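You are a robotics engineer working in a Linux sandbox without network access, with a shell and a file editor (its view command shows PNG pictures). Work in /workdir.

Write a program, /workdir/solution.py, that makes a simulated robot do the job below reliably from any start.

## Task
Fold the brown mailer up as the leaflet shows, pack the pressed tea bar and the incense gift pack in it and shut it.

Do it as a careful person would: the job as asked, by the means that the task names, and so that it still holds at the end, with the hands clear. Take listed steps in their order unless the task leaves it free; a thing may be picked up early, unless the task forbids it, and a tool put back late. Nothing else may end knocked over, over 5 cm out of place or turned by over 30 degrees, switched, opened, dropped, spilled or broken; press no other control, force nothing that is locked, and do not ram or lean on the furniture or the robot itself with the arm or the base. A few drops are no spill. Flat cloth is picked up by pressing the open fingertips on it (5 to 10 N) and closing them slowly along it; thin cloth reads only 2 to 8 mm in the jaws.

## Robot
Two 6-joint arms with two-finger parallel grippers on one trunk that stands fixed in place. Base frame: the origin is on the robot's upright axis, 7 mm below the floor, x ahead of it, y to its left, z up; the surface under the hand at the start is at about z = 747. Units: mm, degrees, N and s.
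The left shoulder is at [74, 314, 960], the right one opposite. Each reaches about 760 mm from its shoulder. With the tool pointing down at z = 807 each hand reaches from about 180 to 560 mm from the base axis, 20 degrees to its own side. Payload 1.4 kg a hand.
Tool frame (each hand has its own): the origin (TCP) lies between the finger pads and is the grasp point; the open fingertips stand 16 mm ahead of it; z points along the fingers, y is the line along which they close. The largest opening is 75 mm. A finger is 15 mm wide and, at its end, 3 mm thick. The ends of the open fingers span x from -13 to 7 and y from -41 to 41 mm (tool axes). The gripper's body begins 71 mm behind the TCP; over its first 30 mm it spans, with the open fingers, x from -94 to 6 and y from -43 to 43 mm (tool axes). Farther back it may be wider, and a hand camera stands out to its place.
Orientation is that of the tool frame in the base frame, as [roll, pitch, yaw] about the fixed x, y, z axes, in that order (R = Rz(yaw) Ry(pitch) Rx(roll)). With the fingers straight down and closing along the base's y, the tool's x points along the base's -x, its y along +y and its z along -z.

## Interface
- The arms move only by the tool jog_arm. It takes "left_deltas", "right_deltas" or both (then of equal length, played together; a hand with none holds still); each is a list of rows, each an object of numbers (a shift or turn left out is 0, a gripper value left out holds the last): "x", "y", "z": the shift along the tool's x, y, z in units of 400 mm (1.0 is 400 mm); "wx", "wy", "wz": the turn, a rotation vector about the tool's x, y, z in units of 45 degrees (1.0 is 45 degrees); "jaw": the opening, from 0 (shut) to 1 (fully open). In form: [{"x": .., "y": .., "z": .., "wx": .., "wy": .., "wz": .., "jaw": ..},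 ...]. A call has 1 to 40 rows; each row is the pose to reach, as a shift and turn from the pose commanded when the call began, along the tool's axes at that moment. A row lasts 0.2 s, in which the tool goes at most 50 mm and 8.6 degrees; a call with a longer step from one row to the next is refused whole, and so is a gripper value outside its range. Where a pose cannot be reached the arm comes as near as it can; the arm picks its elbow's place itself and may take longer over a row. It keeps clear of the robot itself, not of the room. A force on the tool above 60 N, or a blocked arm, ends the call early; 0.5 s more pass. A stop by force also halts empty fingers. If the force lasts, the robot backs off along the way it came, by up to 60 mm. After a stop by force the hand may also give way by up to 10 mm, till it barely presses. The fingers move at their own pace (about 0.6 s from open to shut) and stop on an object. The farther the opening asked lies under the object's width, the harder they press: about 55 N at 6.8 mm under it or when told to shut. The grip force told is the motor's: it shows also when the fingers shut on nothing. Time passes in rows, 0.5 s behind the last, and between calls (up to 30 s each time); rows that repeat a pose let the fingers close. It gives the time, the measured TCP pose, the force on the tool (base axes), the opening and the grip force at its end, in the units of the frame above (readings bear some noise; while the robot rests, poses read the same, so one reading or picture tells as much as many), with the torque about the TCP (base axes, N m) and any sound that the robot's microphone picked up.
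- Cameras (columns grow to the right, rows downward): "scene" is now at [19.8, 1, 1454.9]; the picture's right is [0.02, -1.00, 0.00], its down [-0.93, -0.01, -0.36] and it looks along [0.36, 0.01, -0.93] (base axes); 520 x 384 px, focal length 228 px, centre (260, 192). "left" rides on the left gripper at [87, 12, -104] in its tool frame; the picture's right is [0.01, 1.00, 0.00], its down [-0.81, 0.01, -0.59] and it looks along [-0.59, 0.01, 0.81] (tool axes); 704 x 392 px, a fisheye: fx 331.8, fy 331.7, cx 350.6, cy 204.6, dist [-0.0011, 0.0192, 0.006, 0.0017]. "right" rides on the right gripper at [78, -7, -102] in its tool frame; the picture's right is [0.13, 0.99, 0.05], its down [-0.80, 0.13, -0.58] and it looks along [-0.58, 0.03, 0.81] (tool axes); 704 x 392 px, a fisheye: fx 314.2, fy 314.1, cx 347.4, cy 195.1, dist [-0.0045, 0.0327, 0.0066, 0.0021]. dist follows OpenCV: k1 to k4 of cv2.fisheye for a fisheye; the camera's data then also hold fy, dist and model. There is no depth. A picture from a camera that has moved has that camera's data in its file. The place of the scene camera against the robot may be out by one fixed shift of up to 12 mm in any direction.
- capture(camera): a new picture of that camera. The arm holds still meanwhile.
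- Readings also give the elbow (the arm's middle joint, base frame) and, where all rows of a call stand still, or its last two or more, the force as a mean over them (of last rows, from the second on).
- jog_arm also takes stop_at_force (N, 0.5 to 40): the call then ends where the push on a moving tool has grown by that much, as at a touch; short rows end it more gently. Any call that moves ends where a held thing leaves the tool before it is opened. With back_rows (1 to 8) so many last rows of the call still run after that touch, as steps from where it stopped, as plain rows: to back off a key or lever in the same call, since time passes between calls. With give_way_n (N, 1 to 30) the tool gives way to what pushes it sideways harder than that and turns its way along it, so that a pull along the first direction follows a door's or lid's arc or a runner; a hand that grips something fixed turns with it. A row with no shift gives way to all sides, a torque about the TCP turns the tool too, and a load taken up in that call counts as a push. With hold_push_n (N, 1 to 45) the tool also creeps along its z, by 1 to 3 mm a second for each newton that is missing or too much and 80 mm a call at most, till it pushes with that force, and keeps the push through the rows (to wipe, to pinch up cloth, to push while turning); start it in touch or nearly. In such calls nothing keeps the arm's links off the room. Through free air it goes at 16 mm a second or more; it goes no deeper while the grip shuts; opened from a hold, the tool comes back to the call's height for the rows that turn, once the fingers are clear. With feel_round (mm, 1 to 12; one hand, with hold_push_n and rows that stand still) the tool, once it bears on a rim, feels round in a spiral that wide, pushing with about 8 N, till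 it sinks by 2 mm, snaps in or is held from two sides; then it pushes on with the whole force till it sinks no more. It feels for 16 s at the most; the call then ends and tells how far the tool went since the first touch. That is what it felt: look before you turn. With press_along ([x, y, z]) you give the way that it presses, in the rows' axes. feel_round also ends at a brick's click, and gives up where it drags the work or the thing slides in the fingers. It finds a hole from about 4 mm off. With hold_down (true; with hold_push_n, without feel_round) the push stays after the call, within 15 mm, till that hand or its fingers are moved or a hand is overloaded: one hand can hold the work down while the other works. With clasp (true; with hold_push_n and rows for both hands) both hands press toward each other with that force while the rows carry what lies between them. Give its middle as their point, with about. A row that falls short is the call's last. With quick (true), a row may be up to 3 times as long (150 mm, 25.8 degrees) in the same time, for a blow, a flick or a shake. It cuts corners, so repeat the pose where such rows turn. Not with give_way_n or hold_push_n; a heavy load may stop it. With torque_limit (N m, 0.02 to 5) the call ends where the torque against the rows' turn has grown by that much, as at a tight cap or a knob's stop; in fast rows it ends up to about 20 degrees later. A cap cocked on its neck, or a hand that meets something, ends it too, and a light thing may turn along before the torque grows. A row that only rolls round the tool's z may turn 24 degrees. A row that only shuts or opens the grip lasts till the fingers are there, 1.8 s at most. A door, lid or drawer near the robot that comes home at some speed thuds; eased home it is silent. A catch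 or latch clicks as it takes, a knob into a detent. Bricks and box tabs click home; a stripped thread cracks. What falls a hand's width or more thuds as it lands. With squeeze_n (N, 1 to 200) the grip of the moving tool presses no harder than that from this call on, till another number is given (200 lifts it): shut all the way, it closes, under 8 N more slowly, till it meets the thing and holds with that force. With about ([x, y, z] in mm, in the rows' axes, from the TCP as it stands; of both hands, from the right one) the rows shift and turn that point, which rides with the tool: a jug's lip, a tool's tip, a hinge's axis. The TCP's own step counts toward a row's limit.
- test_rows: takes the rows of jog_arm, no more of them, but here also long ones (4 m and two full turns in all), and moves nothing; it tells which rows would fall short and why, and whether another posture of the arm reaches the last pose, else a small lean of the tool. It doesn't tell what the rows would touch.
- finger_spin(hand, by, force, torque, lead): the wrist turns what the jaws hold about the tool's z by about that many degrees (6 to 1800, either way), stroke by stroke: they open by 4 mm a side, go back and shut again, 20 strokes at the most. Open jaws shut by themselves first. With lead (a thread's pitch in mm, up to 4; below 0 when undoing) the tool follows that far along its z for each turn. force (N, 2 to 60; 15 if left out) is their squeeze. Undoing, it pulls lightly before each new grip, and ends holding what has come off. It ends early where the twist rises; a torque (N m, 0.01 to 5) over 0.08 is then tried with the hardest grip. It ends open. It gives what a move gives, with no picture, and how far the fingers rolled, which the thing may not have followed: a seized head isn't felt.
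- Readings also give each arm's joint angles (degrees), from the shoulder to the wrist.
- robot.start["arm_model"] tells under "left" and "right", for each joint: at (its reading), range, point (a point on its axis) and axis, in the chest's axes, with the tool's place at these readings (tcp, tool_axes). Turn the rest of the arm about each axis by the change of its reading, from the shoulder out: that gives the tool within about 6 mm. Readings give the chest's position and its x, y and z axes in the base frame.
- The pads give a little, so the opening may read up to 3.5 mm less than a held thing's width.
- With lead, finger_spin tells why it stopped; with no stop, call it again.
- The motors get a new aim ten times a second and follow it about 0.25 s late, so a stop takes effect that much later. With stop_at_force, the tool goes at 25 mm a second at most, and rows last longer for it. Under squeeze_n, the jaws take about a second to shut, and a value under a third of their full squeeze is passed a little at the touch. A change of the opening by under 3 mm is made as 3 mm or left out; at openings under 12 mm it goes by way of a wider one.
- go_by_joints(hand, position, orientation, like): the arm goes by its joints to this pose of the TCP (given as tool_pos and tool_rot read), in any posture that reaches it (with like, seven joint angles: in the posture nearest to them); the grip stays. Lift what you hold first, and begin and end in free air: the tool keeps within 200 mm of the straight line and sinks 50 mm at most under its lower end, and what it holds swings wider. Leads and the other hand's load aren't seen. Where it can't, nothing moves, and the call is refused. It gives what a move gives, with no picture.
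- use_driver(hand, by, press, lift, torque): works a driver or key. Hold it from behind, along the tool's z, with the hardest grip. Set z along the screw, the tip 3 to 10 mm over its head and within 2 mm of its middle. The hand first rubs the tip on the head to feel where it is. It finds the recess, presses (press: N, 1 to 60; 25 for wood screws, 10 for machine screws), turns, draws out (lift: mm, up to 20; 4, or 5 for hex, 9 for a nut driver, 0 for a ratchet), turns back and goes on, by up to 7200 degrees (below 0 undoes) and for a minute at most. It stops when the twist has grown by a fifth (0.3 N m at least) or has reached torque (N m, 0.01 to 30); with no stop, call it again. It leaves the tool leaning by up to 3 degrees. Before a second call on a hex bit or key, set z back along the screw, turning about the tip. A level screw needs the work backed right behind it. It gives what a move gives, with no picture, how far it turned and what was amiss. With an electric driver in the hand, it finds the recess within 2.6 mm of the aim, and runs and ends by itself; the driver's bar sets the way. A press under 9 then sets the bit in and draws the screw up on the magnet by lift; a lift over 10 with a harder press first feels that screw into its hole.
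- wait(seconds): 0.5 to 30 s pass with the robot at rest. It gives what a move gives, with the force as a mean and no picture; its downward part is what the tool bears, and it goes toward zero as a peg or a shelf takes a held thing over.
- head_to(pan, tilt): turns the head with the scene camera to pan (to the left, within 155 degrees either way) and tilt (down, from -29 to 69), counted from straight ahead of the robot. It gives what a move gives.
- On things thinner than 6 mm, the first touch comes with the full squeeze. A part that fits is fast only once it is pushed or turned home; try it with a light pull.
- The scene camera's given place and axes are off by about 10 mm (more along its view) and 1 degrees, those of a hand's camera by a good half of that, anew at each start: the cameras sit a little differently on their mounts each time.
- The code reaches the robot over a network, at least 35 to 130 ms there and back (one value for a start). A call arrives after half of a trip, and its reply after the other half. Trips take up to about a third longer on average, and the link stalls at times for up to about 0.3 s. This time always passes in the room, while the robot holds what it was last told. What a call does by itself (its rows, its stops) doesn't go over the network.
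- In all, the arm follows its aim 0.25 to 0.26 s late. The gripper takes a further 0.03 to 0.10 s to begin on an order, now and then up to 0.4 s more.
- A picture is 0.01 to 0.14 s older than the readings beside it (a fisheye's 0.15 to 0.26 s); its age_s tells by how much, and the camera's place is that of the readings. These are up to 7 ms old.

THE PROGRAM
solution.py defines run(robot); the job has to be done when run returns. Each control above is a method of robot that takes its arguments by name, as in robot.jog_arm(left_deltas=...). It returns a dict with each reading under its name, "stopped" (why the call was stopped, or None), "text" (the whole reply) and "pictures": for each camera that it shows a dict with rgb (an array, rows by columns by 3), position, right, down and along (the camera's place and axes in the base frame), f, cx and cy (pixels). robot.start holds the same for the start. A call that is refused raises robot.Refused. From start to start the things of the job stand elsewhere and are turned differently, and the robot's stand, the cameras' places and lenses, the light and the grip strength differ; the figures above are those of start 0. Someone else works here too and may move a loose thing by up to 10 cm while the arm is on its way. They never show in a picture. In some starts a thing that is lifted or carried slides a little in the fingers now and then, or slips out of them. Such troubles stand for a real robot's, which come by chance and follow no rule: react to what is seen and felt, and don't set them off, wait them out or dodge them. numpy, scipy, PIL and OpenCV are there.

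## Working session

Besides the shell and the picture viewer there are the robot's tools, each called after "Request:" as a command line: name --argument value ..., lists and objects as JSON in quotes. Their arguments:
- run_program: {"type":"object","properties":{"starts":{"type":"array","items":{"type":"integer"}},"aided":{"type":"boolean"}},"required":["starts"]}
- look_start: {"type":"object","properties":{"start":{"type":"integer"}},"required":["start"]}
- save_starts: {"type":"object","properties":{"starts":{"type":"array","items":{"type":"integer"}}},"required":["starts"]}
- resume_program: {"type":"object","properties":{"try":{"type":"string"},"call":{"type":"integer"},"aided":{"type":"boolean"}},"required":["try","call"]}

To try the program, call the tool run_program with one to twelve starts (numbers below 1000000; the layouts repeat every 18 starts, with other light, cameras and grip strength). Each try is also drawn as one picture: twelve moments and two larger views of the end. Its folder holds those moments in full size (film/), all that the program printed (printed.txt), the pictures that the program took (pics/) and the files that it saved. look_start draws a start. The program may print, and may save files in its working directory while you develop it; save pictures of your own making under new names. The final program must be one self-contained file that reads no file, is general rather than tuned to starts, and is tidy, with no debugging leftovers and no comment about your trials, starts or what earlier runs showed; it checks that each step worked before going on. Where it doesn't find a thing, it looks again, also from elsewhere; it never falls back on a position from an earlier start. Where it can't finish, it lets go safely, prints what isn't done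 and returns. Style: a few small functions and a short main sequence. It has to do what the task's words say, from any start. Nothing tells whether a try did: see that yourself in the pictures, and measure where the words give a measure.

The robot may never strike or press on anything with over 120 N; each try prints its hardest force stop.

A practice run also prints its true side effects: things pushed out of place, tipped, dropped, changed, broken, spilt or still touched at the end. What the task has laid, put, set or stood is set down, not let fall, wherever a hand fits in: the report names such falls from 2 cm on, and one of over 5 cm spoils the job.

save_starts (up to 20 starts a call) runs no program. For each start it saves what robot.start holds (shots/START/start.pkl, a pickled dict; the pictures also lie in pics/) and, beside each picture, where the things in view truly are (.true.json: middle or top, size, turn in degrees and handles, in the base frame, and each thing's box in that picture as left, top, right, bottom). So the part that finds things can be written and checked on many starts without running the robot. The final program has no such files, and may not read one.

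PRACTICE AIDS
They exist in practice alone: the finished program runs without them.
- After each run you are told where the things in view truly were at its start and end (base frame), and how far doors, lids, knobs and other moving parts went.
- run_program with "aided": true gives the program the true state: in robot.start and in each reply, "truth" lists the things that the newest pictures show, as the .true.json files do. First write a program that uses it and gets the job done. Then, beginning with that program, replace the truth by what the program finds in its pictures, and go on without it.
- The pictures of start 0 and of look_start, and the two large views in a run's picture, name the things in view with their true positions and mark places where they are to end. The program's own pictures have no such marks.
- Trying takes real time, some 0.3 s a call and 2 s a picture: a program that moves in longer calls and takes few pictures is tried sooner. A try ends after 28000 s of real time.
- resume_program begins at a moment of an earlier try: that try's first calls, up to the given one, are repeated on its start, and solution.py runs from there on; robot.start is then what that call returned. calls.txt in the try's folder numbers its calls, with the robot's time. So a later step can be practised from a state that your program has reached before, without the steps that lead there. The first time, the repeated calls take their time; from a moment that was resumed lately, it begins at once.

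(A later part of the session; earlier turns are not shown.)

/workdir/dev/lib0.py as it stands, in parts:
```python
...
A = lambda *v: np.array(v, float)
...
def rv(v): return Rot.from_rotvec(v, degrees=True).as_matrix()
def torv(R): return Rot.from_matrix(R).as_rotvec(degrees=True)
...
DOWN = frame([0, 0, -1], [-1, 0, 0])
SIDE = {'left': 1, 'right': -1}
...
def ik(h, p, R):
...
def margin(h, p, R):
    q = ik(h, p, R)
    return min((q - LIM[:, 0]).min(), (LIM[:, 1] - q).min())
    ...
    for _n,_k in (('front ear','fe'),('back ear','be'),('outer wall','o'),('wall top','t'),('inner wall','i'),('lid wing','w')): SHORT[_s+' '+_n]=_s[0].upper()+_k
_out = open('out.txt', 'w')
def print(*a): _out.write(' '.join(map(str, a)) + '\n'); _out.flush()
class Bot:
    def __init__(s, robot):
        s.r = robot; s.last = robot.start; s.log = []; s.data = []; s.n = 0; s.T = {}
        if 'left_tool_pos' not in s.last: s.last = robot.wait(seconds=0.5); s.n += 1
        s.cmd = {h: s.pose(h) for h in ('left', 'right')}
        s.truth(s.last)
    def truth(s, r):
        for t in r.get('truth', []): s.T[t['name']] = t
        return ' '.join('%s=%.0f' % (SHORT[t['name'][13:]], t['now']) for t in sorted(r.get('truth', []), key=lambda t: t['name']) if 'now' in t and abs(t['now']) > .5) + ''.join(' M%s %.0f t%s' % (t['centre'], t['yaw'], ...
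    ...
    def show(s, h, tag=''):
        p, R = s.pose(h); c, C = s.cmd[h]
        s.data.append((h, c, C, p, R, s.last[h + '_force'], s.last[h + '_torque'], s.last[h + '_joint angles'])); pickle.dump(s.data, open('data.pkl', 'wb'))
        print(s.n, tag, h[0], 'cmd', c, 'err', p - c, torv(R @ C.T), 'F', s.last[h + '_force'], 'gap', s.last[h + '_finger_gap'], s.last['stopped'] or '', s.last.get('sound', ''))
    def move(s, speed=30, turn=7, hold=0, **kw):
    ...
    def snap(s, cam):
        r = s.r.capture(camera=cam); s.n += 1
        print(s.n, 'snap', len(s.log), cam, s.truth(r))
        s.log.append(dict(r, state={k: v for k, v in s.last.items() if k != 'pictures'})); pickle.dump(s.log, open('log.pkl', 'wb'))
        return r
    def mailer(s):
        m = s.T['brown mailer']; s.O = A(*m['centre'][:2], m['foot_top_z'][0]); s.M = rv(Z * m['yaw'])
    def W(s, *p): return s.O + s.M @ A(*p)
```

Request:
run_program --starts '[0]' --aided true

```text
start 0: the program ran to its end; ended at 57 s after 52 calls; force stops 0; side effects: gift mailer is still touched; picture: runs/004_start0/film.png
truly, at the start (base frame, mm): brown mailer middle [326.0, 63.0, 749.0], turned -89.0 degrees; pressed tea bar middle [373.0, 350.0, 755.0], turned -83.0 degrees; brown mailer inside top [330.0, 63.0, 750.0], turned -89.0 degrees; incense gift pack middle [337.0, -251.0, 755.0], turned 53.0 degrees; brown mailer right front ear middle [247.0, -58.0, 749.0], turned to -0.0 degrees (shut 90.0, open 0.0); brown mailer right wall top middle [330.0, -98.0, 749.0], turned to 0.0 degrees (shut 90.0, open 0.0); brown mailer right outer wall middle [329.0, -65.0, 749.0], turned to -0.0 degrees (shut 90.0, open 0.0); brown mailer right inner wall middle [331.0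, -130.0, 749.0], turned to 0.0 degrees (shut 90.0, open 0.0); brown mailer front wall middle [243.0, 61.0, 749.0], turned to 0.0 degrees (shut 90.0, open 0.0); brown mailer right back ear middle [411.0, -54.0, 749.0], turned to 0.0 degrees (shut 90.0, open 0.0); brown mailer back wall middle [410.0, 65.0, 749.0], turned to -0.0 degrees (shut 90.0, open 0.0); brown mailer right lid wing middle [495.0, -42.0, 749.0], turned to 0.0 degrees (shut 90.0, open 0.0); brown mailer left front ear middle [242.0, 180.0, 749.0], turned to -0.0 degrees (shut 90.0, open 0.0); brown mailer left inner wall middle [322.0, 256.0, 749.0], turned to 0.0 degrees (shut 90.0, open 0.0); brown mailer lid middle [492.0, 67.0, 749.0], turned to -0.0 degrees (shut 90.0, open 0.0); brown mailer left outer wall middle [323.0, 191.0, 749.0], turned to -0.0 degrees (shut 90.0, open 0.0)
truly, at the end (base frame, mm): brown mailer middle [326.0, 64.0, 749.0], turned -89.0 degrees; pressed tea bar middle [373.0, 350.0, 755.0], turned -83.0 degrees; brown mailer inside top [330.0, 64.0, 750.0], turned -89.0 degrees; incense gift pack middle [337.0, -251.0, 755.0], turned 53.0 degrees; brown mailer right inner wall middle [330.0, -130.0, 749.0], turned to 0.0 degrees (shut 90.0, open 0.0); brown mailer right wall top middle [330.0, -97.0, 749.0], turned to -0.0 degrees (shut 90.0, open 0.0); brown mailer right outer wall middle [329.0, -64.0, 749.0], turned to 0.0 degrees (shut 90.0, open 0.0); brown mailer left outer wall middle [324.0, 192.0, 749.0], turned to 0.0 degrees (shut 90.0, open 0.0); brown mailer back wall middle [410.0, 65.0, 749.0], turned to 0.0 degrees (shut 90.0, open 0.0); brown mailer front wall middle [243.0, 62.0, 749.0], turned to 0.0 degrees (shut 90.0, open 0.0); brown mailer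 left back ear middle [406.0, 184.0, 749.0], turned to 0.0 degrees (shut 90.0, open 0.0); brown mailer right front ear middle [247.0, -57.0, 749.0], turned to 0.0 degrees (shut 90.0, open 0.0); brown mailer left front ear middle [242.0, 180.0, 749.0], turned to 0.0 degrees (shut 90.0, open 0.0); brown mailer right back ear middle [411.0, -53.0, 749.0], turned to 0.0 degrees (shut 90.0, open 0.0); brown mailer left wall top middle [323.0, 224.0, 749.0], turned to 0.0 degrees (shut 90.0, open 0.0); brown mailer left inner wall middle [322.0, 257.0, 749.0], turned to 0.0 degrees (shut 90.0, open 0.0)
truly, parts that move: brown mailer right front ear turns from 90 (shut) to 0 (open) degrees: -0 at the start, -0 to -0 on the way, 0 at the end; brown mailer right wall top turns from 90 (shut) to 0 (open) degrees: 0 at the start, 0 to 0 on the way, -0 at the end; brown mailer right outer wall turns from 90 (shut) to 0 (open) degrees: -0 at the start, -0 to -0 on the way, 0 at the end; brown mailer right inner wall turns from 90 (shut) to 0 (open) degrees: 0 at the start, 0 to 0 on the way, 0 at the end; brown mailer front wall turns from 90 (shut) to 0 (open) degrees: 0 at the start, 0 to 0 on the way, 0 at the end; brown mailer right back ear turns from 90 (shut) to 0 (open) degrees: 0 at the start, 0 to 0 on the way, 0 at the end; brown mailer back wall turns from 90 (shut) to 0 (open) degrees: -0 at the start, -0 to -0 on the way, 0 at the end; brown mailer right lid wing turns from 90 (shut) to 0 (open) degrees: 0 at the start, 0 to 0 on the way, 0 at the end
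 -1.2, 4.7] gap 75.0  
        M[326.0, 63.0, 749.0] -89 t0
33  r cmd [ 330.4 -149.7  767.3] err [ 2.8 -1.6  9.5] [-0.6 -0.7 -0.1] F [-0.9, -2.1, 6.2] gap 75.0  
        M[326.0, 63.0, 749.0] -89 t0
34 snap 8 right  M[326.0, 63.0, 749.0] -89 t0
35  r cmd [ 330.3 -144.7  771.3] err [ 3.  -6.1  5.7] [-0.6 -0.6 -0.4] F [0.8, -4.1, 4.9] gap 75.0  
        M[326.0, 63.0, 749.0] -89 t0
36  r cmd [ 330.2 -139.7  771.3] err [  3.2 -10.4   5.4] [-1.5 -0.6 -0.7] F [-1.1, -4.6, 6.5] gap 75.0  
        M[326.0, 63.0, 749.0] -89 t0
37  r cmd [ 330.1 -134.7  771.3] err [  3.5 -14.6   4.9] [-2.6 -0.7 -0.7] F [-0.1, -6.5, 8.7] gap 75.0  
        M[326.0, 63.0, 749.0] -89 t0
38  r cmd [ 330.  -129.7  771.3] err [  4.  -18.6   4.2] [-3.6 -0.7 -0.8] F [0.7, -7.0, 9.3] gap 75.0  
        M[326.0, 63.0, 749.0] -89 t0
39  r cmd [ 329.9 -124.7  771.3] err [  4.  -22.9   3.9] [-4.6 -0.8 -1. ] F [0.2, -7.9, 10.5] gap 75.0  
        M[326.0, 63.0, 749.0] -89 t0
40  r cmd [ 329.8 -119.7  771.3] err [  4.1 -27.    3.3] [-5.6 -0.9 -1. ] F [-0.7, -8.2, 9.1] gap 75.0  
        M[326.0, 63.0, 749.0] -89 t0
41  r cmd [ 329.8 -114.7  771.3] err [  3.9 -31.3   2.5] [-6.6 -1.  -1. ] F [-0.3, -9.6, 10.3] gap 75.0  
        M[326.0, 63.0, 749.0] -89 t0
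42  r cmd [ 329.7 -109.7  771.3] err [  4.2 -35.5   2.4] [-7.5 -1.2 -0.9] F [0.7, -11.7, 10.3] gap 75.0  
        M[326.0, 63.0, 749.0] -89 t0
43 snap 9 right  M[326.0, 63.0, 749.0] -89 t0
44  r cmd [ 329.7 -109.7  777.3] err [ -0.1 -14.6   0.6] [-3.7 -0.8  0.2] F [-1.2, -3.3, 3.4] gap 75.0  
        M[326.0, 64.0, 749.0] -89 t0
45  r cmd [ 329.7 -109.7  782.3] err [  0.  -14.5  -4.2] [-3.7 -0.8  0.2] F [-0.3, -3.7, 1.0] gap 75.0  
        M[326.0, 64.0, 749.0] -89 t0
46  r cmd [ 329.7 -109.7  787.3] err [-3.7 -4.8 -4.4] [-1.1  0.5  0.2] F [-1.3, -1.0, -0.7] gap 75.0  
        M[326.0, 64.0, 749.0] -89 t0
47  r cmd [ 329.7 -109.7  792.3] err [-3.9 -5.  -7.3] [-1.2  0.6  0.2] F [-0.3, -1.0, -1.0] gap 75.0  
        M[326.0, 64.0, 749.0] -89 t0
48  r cmd [ 329.7 -109.7  797.3] err [-3.6 -4.7 -6.5] [-1.1  0.4  0.2] F [-1.0, -0.3, -1.8] gap 75.0  
        M[326.0, 64.0, 749.0] -89 t0
49  r cmd [ 329.7 -109.7  802.3] err [-2.9 -4.4 -7.3] [-1.1  0.5  0.2] F [-0.6, -0.3, -0.2] gap 75.0  
        M[326.0, 64.0, 749.0] -89 t0
50  r cmd [ 329.7 -109.7  807.3] err [-2.7 -4.6 -6.9] [-1.1  0.6  0.2] F [0.7, -0.1, -0.7] gap 75.0  
        M[326.0, 64.0, 749.0] -89 t0
51 snap 10 right  M[326.0, 64.0, 749.0] -89 t0
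52 snap 11 left  M[326.0, 64.0, 749.0] -89 t0
```

```bash
cd /workdir; cat > m.py <<'E'
import sys,glob,pickle,cv2,numpy as np,os
# montage of logged pictures: m.py [run] [indices] [cols] [scale]
d=sorted(glob.glob('runs/*'),key=os.path.getmtime)[-1] if len(sys.argv)<2 or sys.argv[1]=='-' else glob.glob('runs/%03d_*'%int(sys.argv[1]))[0]
L=pickle.load(open(d+'/log.pkl','rb'))
idx=eval(sys.argv[2]) if len(sys.argv)>2 and sys.argv[2]!='-' else range(len(L))
cols=int(sys.argv[3]) if len(sys.argv)>3 else 2
sc=float(sys.argv[4]) if len(sys.argv)>4 else 1
ims=[]
for i in idx:
    (c,p),=L[i]['pictures'].items()
    a=p['rgb'][:,:,::-1]
    a=cv2.resize(a[70:266,84:436],(704,392),interpolation=cv2.INTER_CUBIC) if c=='scene' else a[::-1,::-1].copy()
    a=cv2.resize(a,None,fx=sc,fy=sc,interpolation=cv2.INTER_AREA if sc<1 else cv2.INTER_CUBIC)
    cv2.putText(a,f'{i} {c}',(5,20),0,.6,(0,255,255),2);ims.append(a)
while len(ims)%cols: ims.append(ims[0]*0)
cv2.imwrite('tmp/a.png',np.vstack([np.hstack(ims[i:i+cols]) for i in range(0,len(ims),cols)]))
print(d)
E
python3 m.py; cat $(ls -dt runs/* | head -1)/printed.txt
```

```text
runs/004_start0
1  l cmd [300. 400. 950.] err [0.3 1.9 0. ] [ 0.   0.6 -0.2] F [2.0, 0.5, 0.7] gap 0.0  
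1  r cmd [330.   0. 950.] err [ 1.5 -3.   2.5] [ 0.1 -0.4  0. ] F [-3.0, -3.7, -1.5] gap 75.0  
        M[326.0, 63.0, 749.0] -89 t0
2  r cmd [600.  70. 960.] err [-2.   1.2  7.2] [ 0.3 -0.1 -0.1] F [0.1, 0.5, 1.4] gap 75.0  
        M[326.0, 63.0, 749.0] -89 t0
3 snap 0 right  M[326.0, 63.0, 749.0] -89 t0
4  r cmd [600. 130. 960.] err [ 0.2 -2.2  6.6] [ 0.4 -0.4  0.3] F [-4.1, -2.5, -0.4] gap 75.0  
        M[326.0, 63.0, 749.0] -89 t0
5 snap 1 right  M[326.0, 63.0, 749.0] -89 t0
6  r cmd [600.  30. 960.] err [-0.6  2.9 -7.3] [-0.1  0.8 -0.2] F [2.0, 2.3, 0.0] gap 75.0  
        M[326.0, 63.0, 749.0] -89 t0
7 snap 2 right  M[326.0, 63.0, 749.0] -89 t0
8  r cmd [600. 120. 900.] err [ 1.3 -2.1  6.6] [ 0.3 -0.4  0.3] F [-4.5, -3.7, 0.3] gap 75.0  
        M[326.0, 63.0, 749.0] -89 t0
9 snap 3 right  M[326.0, 63.0, 749.0] -89 t0
10  r cmd [ 330. -300.  900.] err [ 1.1  0.7 -0.4] [-0.8  0.7 -0.2] F [2.1, 1.1, -0.2] gap 75.0  
        M[326.0, 63.0, 749.0] -89 t0
11 snap 4 scene  M[326.0, 63.0, 749.0] -89 t0
12  l cmd [325.3 103.  847. ] err [-4.1  3.9  1.9] [-0.3  0.7 -0.2] F [-1.7, 1.3, 0.3] gap 0.0  
        M[326.0, 63.0, 749.0] -89 t0
13 snap 5 left  M[326.0, 63.0, 749.0] -89 t0
14  l cmd [325.3 103.  787. ] err [ 2.7 -1.6  5.9] [-0.8 -0.3 -0.2] F [-0.6, 0.6, 1.2] gap 0.0  
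        M[326.0, 63.0, 749.0] -89 t0
15  l cmd [325.3 103.  782. ] err [ 2.2 -1.3  5.4] [-0.7 -0.1 -0.2] F [0.8, 0.1, 0.6] gap 0.0  
        M[326.0, 63.0, 749.0] -89 t0
16  l cmd [325.3 103.  777. ] err [ 2.3 -1.6  5.6] [-0.7 -0.2 -0.2] F [0.5, 0.2, 0.9] gap 0.0  
        M[326.0, 63.0, 749.0] -89 t0
17  l cmd [325.3 103.  772. ] err [ 2.4 -1.7  5.1] [-0.7 -0.2 -0.1] F [0.7, 0.2, 0.8] gap 0.0  
        M[326.0, 63.0, 749.0] -89 t0
18  l cmd [325.3 103.  767. ] err [ 2.  -1.7  5.2] [-0.7 -0.1 -0.1] F [-0.1, 0.8, 0.3] gap 0.0  
        M[326.0, 63.0, 749.0] -89 t0
19  l cmd [325.3 103.  762. ] err [ 1.9 -1.8  4.6] [-0.7 -0.1 -0.1] F [-0.1, 0.7, 0.3] gap 0.0  
        M[326.0, 63.0, 749.0] -89 t0
20  l cmd [325.3 103.  757. ] err [ 1.8 -2.1  8.9] [-0.7 -0.1 -0.1] F [-0.7, 0.3, 3.4] gap 0.0  
        M[326.0, 63.0, 749.0] -89 t0
21  l cmd [325.3 103.  752. ] err [ 1.8 -2.1 13.6] [-0.7 -0.1 -0.1] F [-1.3, 0.9, 7.3] gap 0.0  
        M[326.0, 63.0, 749.0] -89 t0
22  l cmd [325.3 103.  747. ] err [ 1.8 -2.3 18.4] [-0.7 -0.1 -0.1] F [-0.1, 2.1, 9.4] gap 0.0  
        M[326.0, 63.0, 749.0] -89 t0
23  l cmd [325.3 103.  742. ] err [ 1.9 -2.1 23.1] [-0.7 -0.1 -0.1] F [-1.3, 2.5, 12.9] gap 0.0  
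        M[326.0, 63.0, 749.0] -89 t0
24 snap 6 left  M[326.0, 63.0, 749.0] -89 t0
25  r cmd [ 330.4 -149.7  817.3] err [ 3.  -2.2  3.9] [-0.6 -0.8 -0.2] F [0.7, -1.2, 0.6] gap 75.0  
        M[326.0, 63.0, 749.0] -89 t0
26 snap 7 right  M[326.0, 63.0, 749.0] -89 t0
27  r cmd [ 330.4 -149.7  797.3] err [ 2.7 -1.7  4. ] [-0.6 -0.8 -0.1] F [0.5, 0.0, 0.2] gap 75.0  
        M[326.0, 63.0, 749.0] -89 t0
28  r cmd [ 330.4 -149.7  792.3] err [ 3.3 -1.7  3.5] [-0.6 -0.7 -0.1] F [0.5, -0.5, 1.2] gap 75.0  
        M[326.0, 63.0, 749.0] -89 t0
29  r cmd [ 330.4 -149.7  787.3] err [ 3.1 -1.5  3.5] [-0.6 -0.7 -0.1] F [0.2, -0.4, 0.7] gap 75.0  
        M[326.0, 63.0, 749.0] -89 t0
30  r cmd [ 330.4 -149.7  782.3] err [ 2.8 -1.5  3.9] [-0.6 -0.7 -0.1] F [0.9, -1.0, 0.8] gap 75.0  
        M[326.0, 63.0, 749.0] -89 t0
31  r cmd [ 330.4 -149.7  777.3] err [ 3.1 -1.5  3.8] [-0.6 -0.6 -0.1] F [0.4, -0.8, 0.5] gap 75.0  
        M[326.0, 63.0, 749.0] -89 t0
32  r cmd [ 330.4 -149.7  772.3] err [ 2.8 -1.6  4.7] [-0.6 -0.7 -0.1] F [1.2, -1.2, 4.7] gap 75.0  
        M[326.0, 63.0, 749.0] -89 t0
33  r cmd [ 330.4 -149.7  767.3] err [ 2.8 -1.6  9.5] [-0.6 -0.7 -0.1] F [-0.9, -2.1, 6.2] gap 75.0  
        M[326.0, 63.0, 749.0] -89 t0
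34 snap 8 right  M[326.0, 63.0, 749.0] -89 t0
35  r cmd [ 330.3 -144.7  771.3] err [ 3.  -6.1  5.7] [-0.6 -0.6 -0.4] F [0.8, -4.1, 4.9] gap 75.0  
        M[326.0, 63.0, 749.0] -89 t0
36  r cmd [ 330.2 -139.7  771.3] err [  3.2 -10.4   5.4] [-1.5 -0.6 -0.7] F [-1.1, -4.6, 6.5] gap 75.0  
        M[326.0, 63.0, 749.0] -89 t0
37  r cmd [ 330.1 -134.7  771.3] err [  3.5 -14.6   4.9] [-2.6 -0.7 -0.7] F [-0.1, -6.5, 8.7] gap 75.0  
        M[326.0, 63.0, 749.0] -89 t0
38  r cmd [ 330.  -129.7  771.3] err [  4.  -18.6   4.2] [-3.6 -0.7 -0.8] F [0.7, -7.0, 9.3] gap 75.0  
        M[326.0, 63.0, 749.0] -89 t0
39  r cmd [ 329.9 -124.7  771.3] err [  4.  -22.9   3.9] [-4.6 -0.8 -1. ] F [0.2, -7.9, 10.5] gap 75.0  
        M[326.0, 63.0, 749.0] -89 t0
40  r cmd [ 329.8 -119.7  771.3] err [  4.1 -27.    3.3] [-5.6 -0.9 -1. ] F [-0.7, -8.2, 9.1] gap 75.0  
        M[326.0, 63.0, 749.0] -89 t0
41  r cmd [ 329.8 -114.7  771.3] err [  3.9 -31.3   2.5] [-6.6 -1.  -1. ] F [-0.3, -9.6, 10.3] gap 75.0  
        M[326.0, 63.0, 749.0] -89 t0
42  r cmd [ 329.7 -109.7  771.3] err [  4.2 -35.5   2.4] [-7.5 -1.2 -0.9] F [0.7, -11.7, 10.3] gap 75.0  
        M[326.0, 63.0, 749.0] -89 t0
43 snap 9 right  M[326.0, 63.0, 749.0] -89 t0
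44  r cmd [ 329.7 -109.7  777.3] err [ -0.1 -14.6   0.6] [-3.7 -0.8  0.2] F [-1.2, -3.3, 3.4] gap 75.0  
        M[326.0, 64.0, 749.0] -89 t0
45  r cmd [ 329.7 -109.7  782.3] err [  0.  -14.5  -4.2] [-3.7 -0.8  0.2] F [-0.3, -3.7, 1.0] gap 75.0  
        M[326.0, 64.0, 749.0] -89 t0
46  r cmd [ 329.7 -109.7  787.3] err [-3.7 -4.8 -4.4] [-1.1  0.5  0.2] F [-1.3, -1.0, -0.7] gap 75.0  
        M[326.0, 64.0, 749.0] -89 t0
47  r cmd [ 329.7 -109.7  792.3] err [-3.9 -5.  -7.3] [-1.2  0.6  0.2] F [-0.3, -1.0, -1.0] gap 75.0  
        M[326.0, 64.0, 749.0] -89 t0
48  r cmd [ 329.7 -109.7  797.3] err [-3.6 -4.7 -6.5] [-1.1  0.4  0.2] F [-1.0, -0.3, -1.8] gap 75.0  
        M[326.0, 64.0, 749.0] -89 t0
49  r cmd [ 329.7 -109.7  802.3] err [-2.9 -4.4 -7.3] [-1.1  0.5  0.2] F [-0.6, -0.3, -0.2] gap 75.0  
        M[326.0, 64.0, 749.0] -89 t0
50  r cmd [ 329.7 -109.7  807.3] err [-2.7 -4.6 -6.9] [-1.1  0.6  0.2] F [0.7, -0.1, -0.7] gap 75.0  
        M[326.0, 64.0, 749.0] -89 t0
51 snap 10 right  M[326.0, 64.0, 749.0] -89 t0
52 snap 11 left  M[326.0, 64.0, 749.0] -89 t0
```

View /workdir/tmp/a.png

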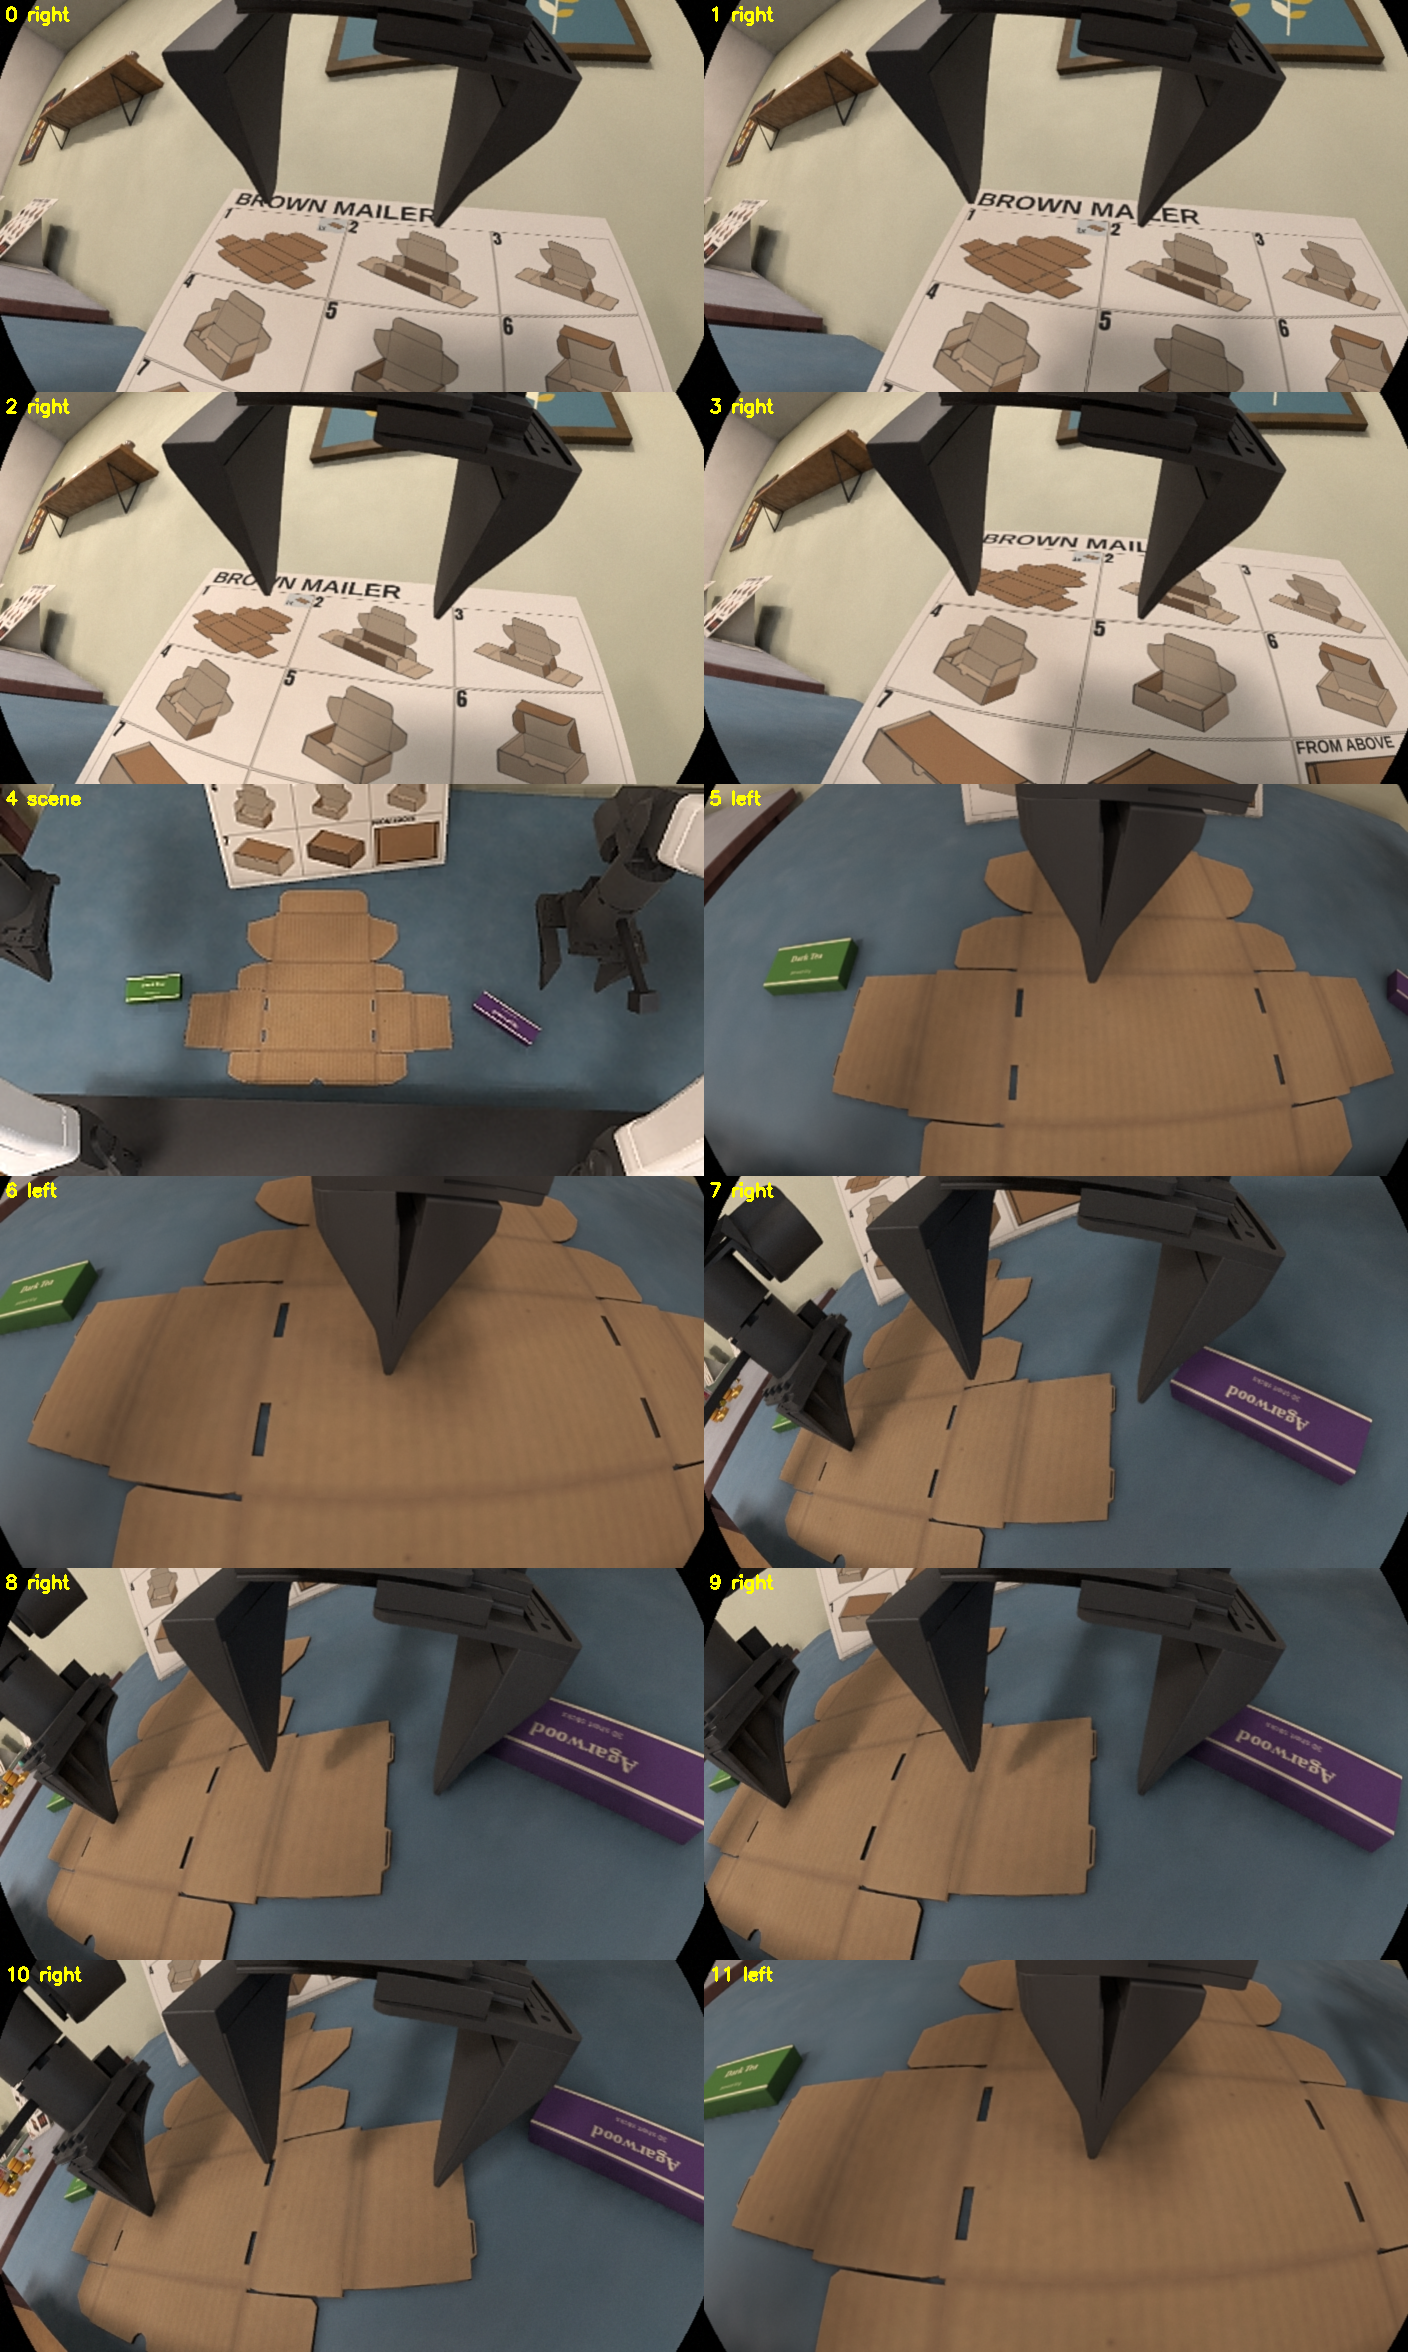

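```bash
cd /workdir; python3 - <<'E'
s=open('dev/lib0.py').read()
s=s.replace("class Bot:","""_out = open('out.txt', 'w')
def print(*a): _out.write(' '.join(map(str, a)) + '\\n'); _out.flush()
class Bot:""")
s=s.replace("s.log = []; s.n = 0;","s.log = []; s.data = []; s.n = 0;")
s=s.replace("        print(s.n, tag, h[0]","        s.data.append((h, c, C, p, R, s.last[h + '_force'], s.last[h + '_torque'], s.last[h + '_joint angles'])); pickle.dump(s.data, open('data.pkl', 'wb'))\n        print(s.n, tag, h[0]")
open('dev/lib0.py','w').write(s)
E
cat > dev/e3.py <<'E'
def run(robot):
    b = Bot(robot); b.mailer(); W = b.W
    rng = np.random.default_rng(1)
    park = {h:(A(300,420*SIDE[h],950),DOWN,75) for h in SIDE}
    b.move(**park); b.snap('scene')
    for h in SIDE:
        k = 0
        while k < 14:
            p = A(rng.uniform(280,430), b.O[1]+rng.uniform(-150,150), b.O[2]+rng.uniform(70,200))
            R = rv(A(rng.uniform(-35,35),rng.uniform(-30,20),0))@rv(Z*rng.uniform(-90,60)*SIDE[h])@DOWN
            if margin(h,p,R) < 8 or (p+R@A(100,0,-104))[0]<200: continue
            try: b.move(**{h:(p,R,75)}, speed=40, turn=8)
            except RuntimeError: continue
            b.snap(h); k += 1
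            if k % 2:
                try: b.move(**{h:(p+rng.uniform(-12,12,3),R,75)}, speed=5)
                except RuntimeError: continue
        b.move(**{h:(W(0,0,60),DOWN,0)})
        for z in (20,10,0,-10): b.move(**{h:(W(0,0,z),DOWN,0)},hold=2,speed=10)
        for d in ((20,0),(0,20),(-20,0),(0,-20),(0,0)): b.move(**{h:(W(*d,-10),DOWN,0)},hold=2,speed=10)
        b.move(**{h:(W(0,0,60),DOWN,0)})
        b.move(**{h:park[h]})
E
cat dev/lib0.py dev/e3.py > solution.py
```

```text
(no output)
```

Request:
run_program --starts '[0,17]' --aided true

```text
start 0: the program ran to its end; ended at 124 s after 96 calls; force stops 0; side effects: none; picture: runs/005_start0/film.png
truly, at the start (base frame, mm): brown mailer middle [326.0, 63.0, 749.0], turned -89.0 degrees; pressed tea bar middle [373.0, 350.0, 755.0], turned -83.0 degrees; brown mailer inside top [330.0, 63.0, 750.0], turned -89.0 degrees; incense gift pack middle [337.0, -251.0, 755.0], turned 53.0 degrees; brown mailer right front ear middle [247.0, -58.0, 749.0], turned to -0.0 degrees (shut 90.0, open 0.0); brown mailer right wall top middle [330.0, -98.0, 749.0], turned to 0.0 degrees (shut 90.0, open 0.0); brown mailer right outer wall middle [329.0, -65.0, 749.0], turned to -0.0 degrees (shut 90.0, open 0.0); brown mailer right inner wall middle [331.0, -130.0, 749.0], turned to 0.0 degrees (shut 90.0, open 0.0); brown mailer front wall middle [243.0, 61.0, 749.0], turned to 0.0 degrees (shut 90.0, open 0.0); brown mailer right back ear middle [411.0, -54.0, 749.0], turned to 0.0 degrees (shut 90.0, open 0.0); brown mailer back wall middle [410.0, 65.0, 749.0], turned to -0.0 degrees (shut 90.0, open 0.0); brown mailer right lid wing middle [495.0, -42.0, 749.0], turned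 to 0.0 degrees (shut 90.0, open 0.0); brown mailer left front ear middle [242.0, 180.0, 749.0], turned to -0.0 degrees (shut 90.0, open 0.0); brown mailer left inner wall middle [322.0, 256.0, 749.0], turned to 0.0 degrees (shut 90.0, open 0.0); brown mailer lid middle [492.0, 67.0, 749.0], turned to -0.0 degrees (shut 90.0, open 0.0); brown mailer left outer wall middle [323.0, 191.0, 749.0], turned to -0.0 degrees (shut 90.0, open 0.0)
truly, at the end (base frame, mm): brown mailer middle [328.0, 69.0, 749.0], turned -89.0 degrees; pressed tea bar middle [373.0, 350.0, 755.0], turned -83.0 degrees; brown mailer inside top [332.0, 69.0, 750.0], turned -89.0 degrees; incense gift pack middle [337.0, -251.0, 755.0], turned 53.0 degrees; brown mailer left inner wall middle [324.0, 262.0, 749.0], turned to -0.0 degrees (shut 90.0, open 0.0); brown mailer left wall top middle [324.0, 229.0, 749.0], turned to -0.0 degrees (shut 90.0, open 0.0); brown mailer left outer wall middle [325.0, 196.0, 749.0], turned to 0.0 degrees (shut 90.0, open 0.0); brown mailer left front ear middle [243.0, 185.0, 749.0], turned to 0.0 degrees (shut 90.0, open 0.0); brown mailer left back ear middle [407.0, 189.0, 749.0], turned to 0.0 degrees (shut 90.0, open 0.0); brown mailer right inner wall middle [332.0, -125.0, 749.0], turned to -0.0 degrees (shut 90.0, open 0.0); brown mailer left lid wing middle [491.0, 181.0, 749.0], turned to 0.0 degrees (shut 90.0, open 0.0); brown mailer right wall top middle [331.0, -92.0, 749.0], turned to -0.0 degrees (shut 90.0, open 0.0); brown mailer front wall middle [245.0, 67.0, 749.0], turned to 0.0 degrees (shut 90.0, open 0.0); brown mailer right outer wall middle [331.0, -59.0, 749.0], turned to 0.0 degrees (shut 90.0, open 0.0); brown mailer back wall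 middle [412.0, 70.0, 749.0], turned to 0.0 degrees (shut 90.0, open 0.0); brown mailer right front ear middle [248.0, -52.0, 749.0], turned to 0.0 degrees (shut 90.0, open 0.0)
truly, parts that move: brown mailer right front ear turns from 90 (shut) to 0 (open) degrees: -0 at the start, -0 to -0 on the way, 0 at the end; brown mailer right wall top turns from 90 (shut) to 0 (open) degrees: 0 at the start, 0 to 0 on the way, -0 at the end; brown mailer right outer wall turns from 90 (shut) to 0 (open) degrees: -0 at the start, -0 to -0 on the way, 0 at the end; brown mailer right inner wall turns from 90 (shut) to 0 (open) degrees: 0 at the start, 0 to 0 on the way, -0 at the end; brown mailer front wall turns from 90 (shut) to 0 (open) degrees: 0 at the start, 0 to 0 on the way, 0 at the end; brown mailer right back ear turns from 90 (shut) to 0 (open) degrees: 0 at the start, 0 to 0 on the way, 0 at the end; brown mailer back wall turns from 90 (shut) to 0 (open) degrees: -0 at the start, -0 to -0 on the way, 0 at the end; brown mailer right lid wing turns from 90 (shut) to 0 (open) degrees: 0 at the start, 0 to 0 on the way, 0 at the end

start 17: the program ran to its end; ended at 119 s after 96 calls; force stops 0; side effects: none; picture: runs/005_start17/film.png
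truly, at the start (base frame, mm): brown mailer middle [395.0, 37.0, 735.0], turned -88.0 degrees; pressed tea bar middle [402.0, 321.0, 743.0], turned -76.0 degrees; brown mailer inside top [399.0, 37.0, 736.0], turned -88.0 degrees; incense gift pack middle [464.0, -356.0, 742.0], turned -45.0 degrees; brown mailer right inner wall middle [402.0, -156.0, 735.0], turned to 0.0 degrees (shut 90.0, open 0.0); brown mailer left outer wall middle [391.0, 165.0, 735.0], turned to -0.0 degrees (shut 90.0, open 0.0); brown mailer right wall top middle [401.0, -124.0, 735.0], turned to 0.0 degrees (shut 90.0, open 0.0); brown mailer left wall top middle [390.0, 198.0, 735.0], turned to 0.0 degrees (shut 90.0, open 0.0); brown mailer left front ear middle [309.0, 153.0, 735.0], turned to -0.0 degrees (shut 90.0, open 0.0); brown mailer right outer wall middle [400.0, -91.0, 735.0], turned to -0.0 degrees (shut 90.0, open 0.0); brown mailer left inner wall middle [388.0, 230.0, 735.0], turned to 0.0 degrees (shut 90.0, open 0.0); brown mailer right front ear middle [317.0, -84.0, 735.0], turned to -0.0 degrees (shut 90.0, open 0.0); brown mailer left back ear middle [473.0, 158.0, 735.0], turned to 0.0 degrees (shut 90.0, open 0.0); brown mailer right back ear middle [482.0, -79.0, 735.0], turned to 0.0 degrees (shut 90.0, open 0.0); brown mailer front wall middle [312.0, 34.0, 735.0], turned to 0.0 degrees (shut 90.0, open 0.0); brown mailer back wall middle [479.0, 40.0, 735.0], turned to -0.0 degrees (shut 90.0, open 0.0)
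truly, at the end (base frame, mm): brown mailer middle [395.0, 37.0, 735.0], turned -88.0 degrees; pressed tea bar middle [402.0, 321.0, 743.0], turned -76.0 degrees; brown mailer inside top [399.0, 37.0, 736.0], turned -88.0 degrees; incense gift pack middle [464.0, -356.0, 742.0], turned -45.0 degrees; brown mailer left inner wall middle [389.0, 230.0, 735.0], turned to -0.0 degrees (shut 90.0, open 0.0); brown mailer left wall top middle [390.0, 198.0, 735.0], turned to -0.0 degrees (shut 90.0, open 0.0); brown mailer left front ear middle [309.0, 153.0, 735.0], turned to 0.0 degrees (shut 90.0, open 0.0); brown mailer left outer wall middle [391.0, 165.0, 735.0], turned to 0.0 degrees (shut 90.0, open 0.0); brown mailer right inner wall middle [402.0, -156.0, 735.0], turned to -0.0 degrees (shut 90.0, open 0.0); brown mailer left back ear middle [473.0, 158.0, 735.0], turned to 0.0 degrees (shut 90.0, open 0.0); brown mailer right wall top middle [401.0, -124.0, 735.0], turned to -0.0 degrees (shut 90.0, open 0.0); brown mailer right front ear middle [317.0, -84.0, 735.0], turned to 0.0 degrees (shut 90.0, open 0.0); brown mailer right outer wall middle [400.0, -91.0, 735.0], turned to 0.0 degrees (shut 90.0, open 0.0); brown mailer left lid wing middle [557.0, 151.0, 735.0], turned to 0.0 degrees (shut 90.0, open 0.0); brown mailer front wall middle [312.0, 34.0, 735.0], turned to 0.0 degrees (shut 90.0, open 0.0); brown mailer right back ear middle [482.0, -79.0, 735.0], turned to 0.0 degrees (shut 90.0, open 0.0)
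truly, parts that move: brown mailer right inner wall turns from 90 (shut) to 0 (open) degrees: 0 at the start, 0 to 0 on the way, -0 at the end; brown mailer left outer wall turns from 90 (shut) to 0 (open) degrees: -0 at the start, -0 to -0 on the way, 0 at the end; brown mailer right wall top turns from 90 (shut) to 0 (open) degrees: 0 at the start, 0 to 0 on the way, -0 at the end; brown mailer left wall top turns from 90 (shut) to 0 (open) degrees: 0 at the start, 0 to 0 on the way, -0 at the end; brown mailer left front ear turns from 90 (shut) to 0 (open) degrees: -0 at the start, -0 to -0 on the way, 0 at the end; brown mailer right outer wall turns from 90 (shut) to 0 (open) degrees: -0 at the start, -0 to -0 on the way, 0 at the end; brown mailer left inner wall turns from 90 (shut) to 0 (open) degrees: 0 at the start, 0 to 0 on the way, -0 at the end; brown mailer right front ear turns from 90 (shut) to 0 (open) degrees: -0 at the start, -0 to -0 on the way, 0 at the end
```

```bash
cd /workdir; ls -lt runs
```

```text
total 16
drwxr-xr-x 4 agent agent 4096 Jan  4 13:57 005_start17
drwxr-xr-x 4 agent agent 4096 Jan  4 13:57 005_start0
drwxr-xr-x 4 agent agent 4096 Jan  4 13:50 004_start0
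drwxr-xr-x 4 agent agent 4096 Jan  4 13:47 003_start0
```

```bash
cd /workdir/tmp; cat > id.py <<'E'
import sys,builtins;sys.path.insert(0,'../dev')
from lib0 import *
print=builtins.print
np.set_printoptions(precision=2, suppress=True, linewidth=200)
def fk(h,q):
    s=SIDE[h];Ra=rv(-s*q[0]*Z);ph=q[1]+q[2]+q[3]-180
    w=A(20,0,0)+rv(Y*q[1])@A(0,0,264)+rv(Y*(q[1]+q[2]-90))@A(245,0,60)+rv(Y*ph)@A(0,0,-74)
    R=Ra@Rot.from_euler('YXZ',[ph,s*(q[4]-90),s*q[5]],degrees=True).as_matrix()@DOWN
    return A(60,300*s,960)+Ra@w+R@A(44,0,166.3),R
def jac(h,q):
    p,R=fk(h,q);J=[]
    for e in np.eye(6)*1e-3:
        a,B=fk(h,q+e);J.append(np.r_[(a-p)/1000,np.radians(torv(B@R.T))]/np.radians(1e-3))
    return np.array(J).T
if __name__=='__main__':
  for run in ('005_start0','005_start17'):
    D=pickle.load(open(f'../runs/{run}/data.pkl','rb'))
    for hh in SIDE:
        E=[];T=[];S=[];prev=None
        for h,c,C,p,R,F,Tq,q in D:
            if h!=hh: continue
            qm=ik(h,p,R);qc=ik(h,c,C);q=np.delete(q,2)
            E.append(qm-qc);T.append(jac(h,qm).T@np.r_[F,Tq]);S.append(qc-prev if prev is not None else qc*0);prev=qc
        E,T,S=map(np.array,(E,T,S))
        print(run,hh,'ikerr',qm-q)
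        for j in range(6):
            k=np.polyfit(np.radians(E[:,j]),T[:,j],1);print(j,k,np.std(np.polyval(k,np.radians(E[:,j]))-T[:,j]).round(3),np.sort(E[1:23,j]))
        if run=='005_start0' and hh=='left': print(np.c_[S.round(0),E])
E
python3 id.py
```

```text
Traceback (most recent call last):
  File "/workdir/tmp/id.py", line 25, in <module>
    print(run,hh,'ikerr',qm-q)
                         ~~^~
ValueError: operands could not be broadcast together with shapes (6,) (7,) 
```

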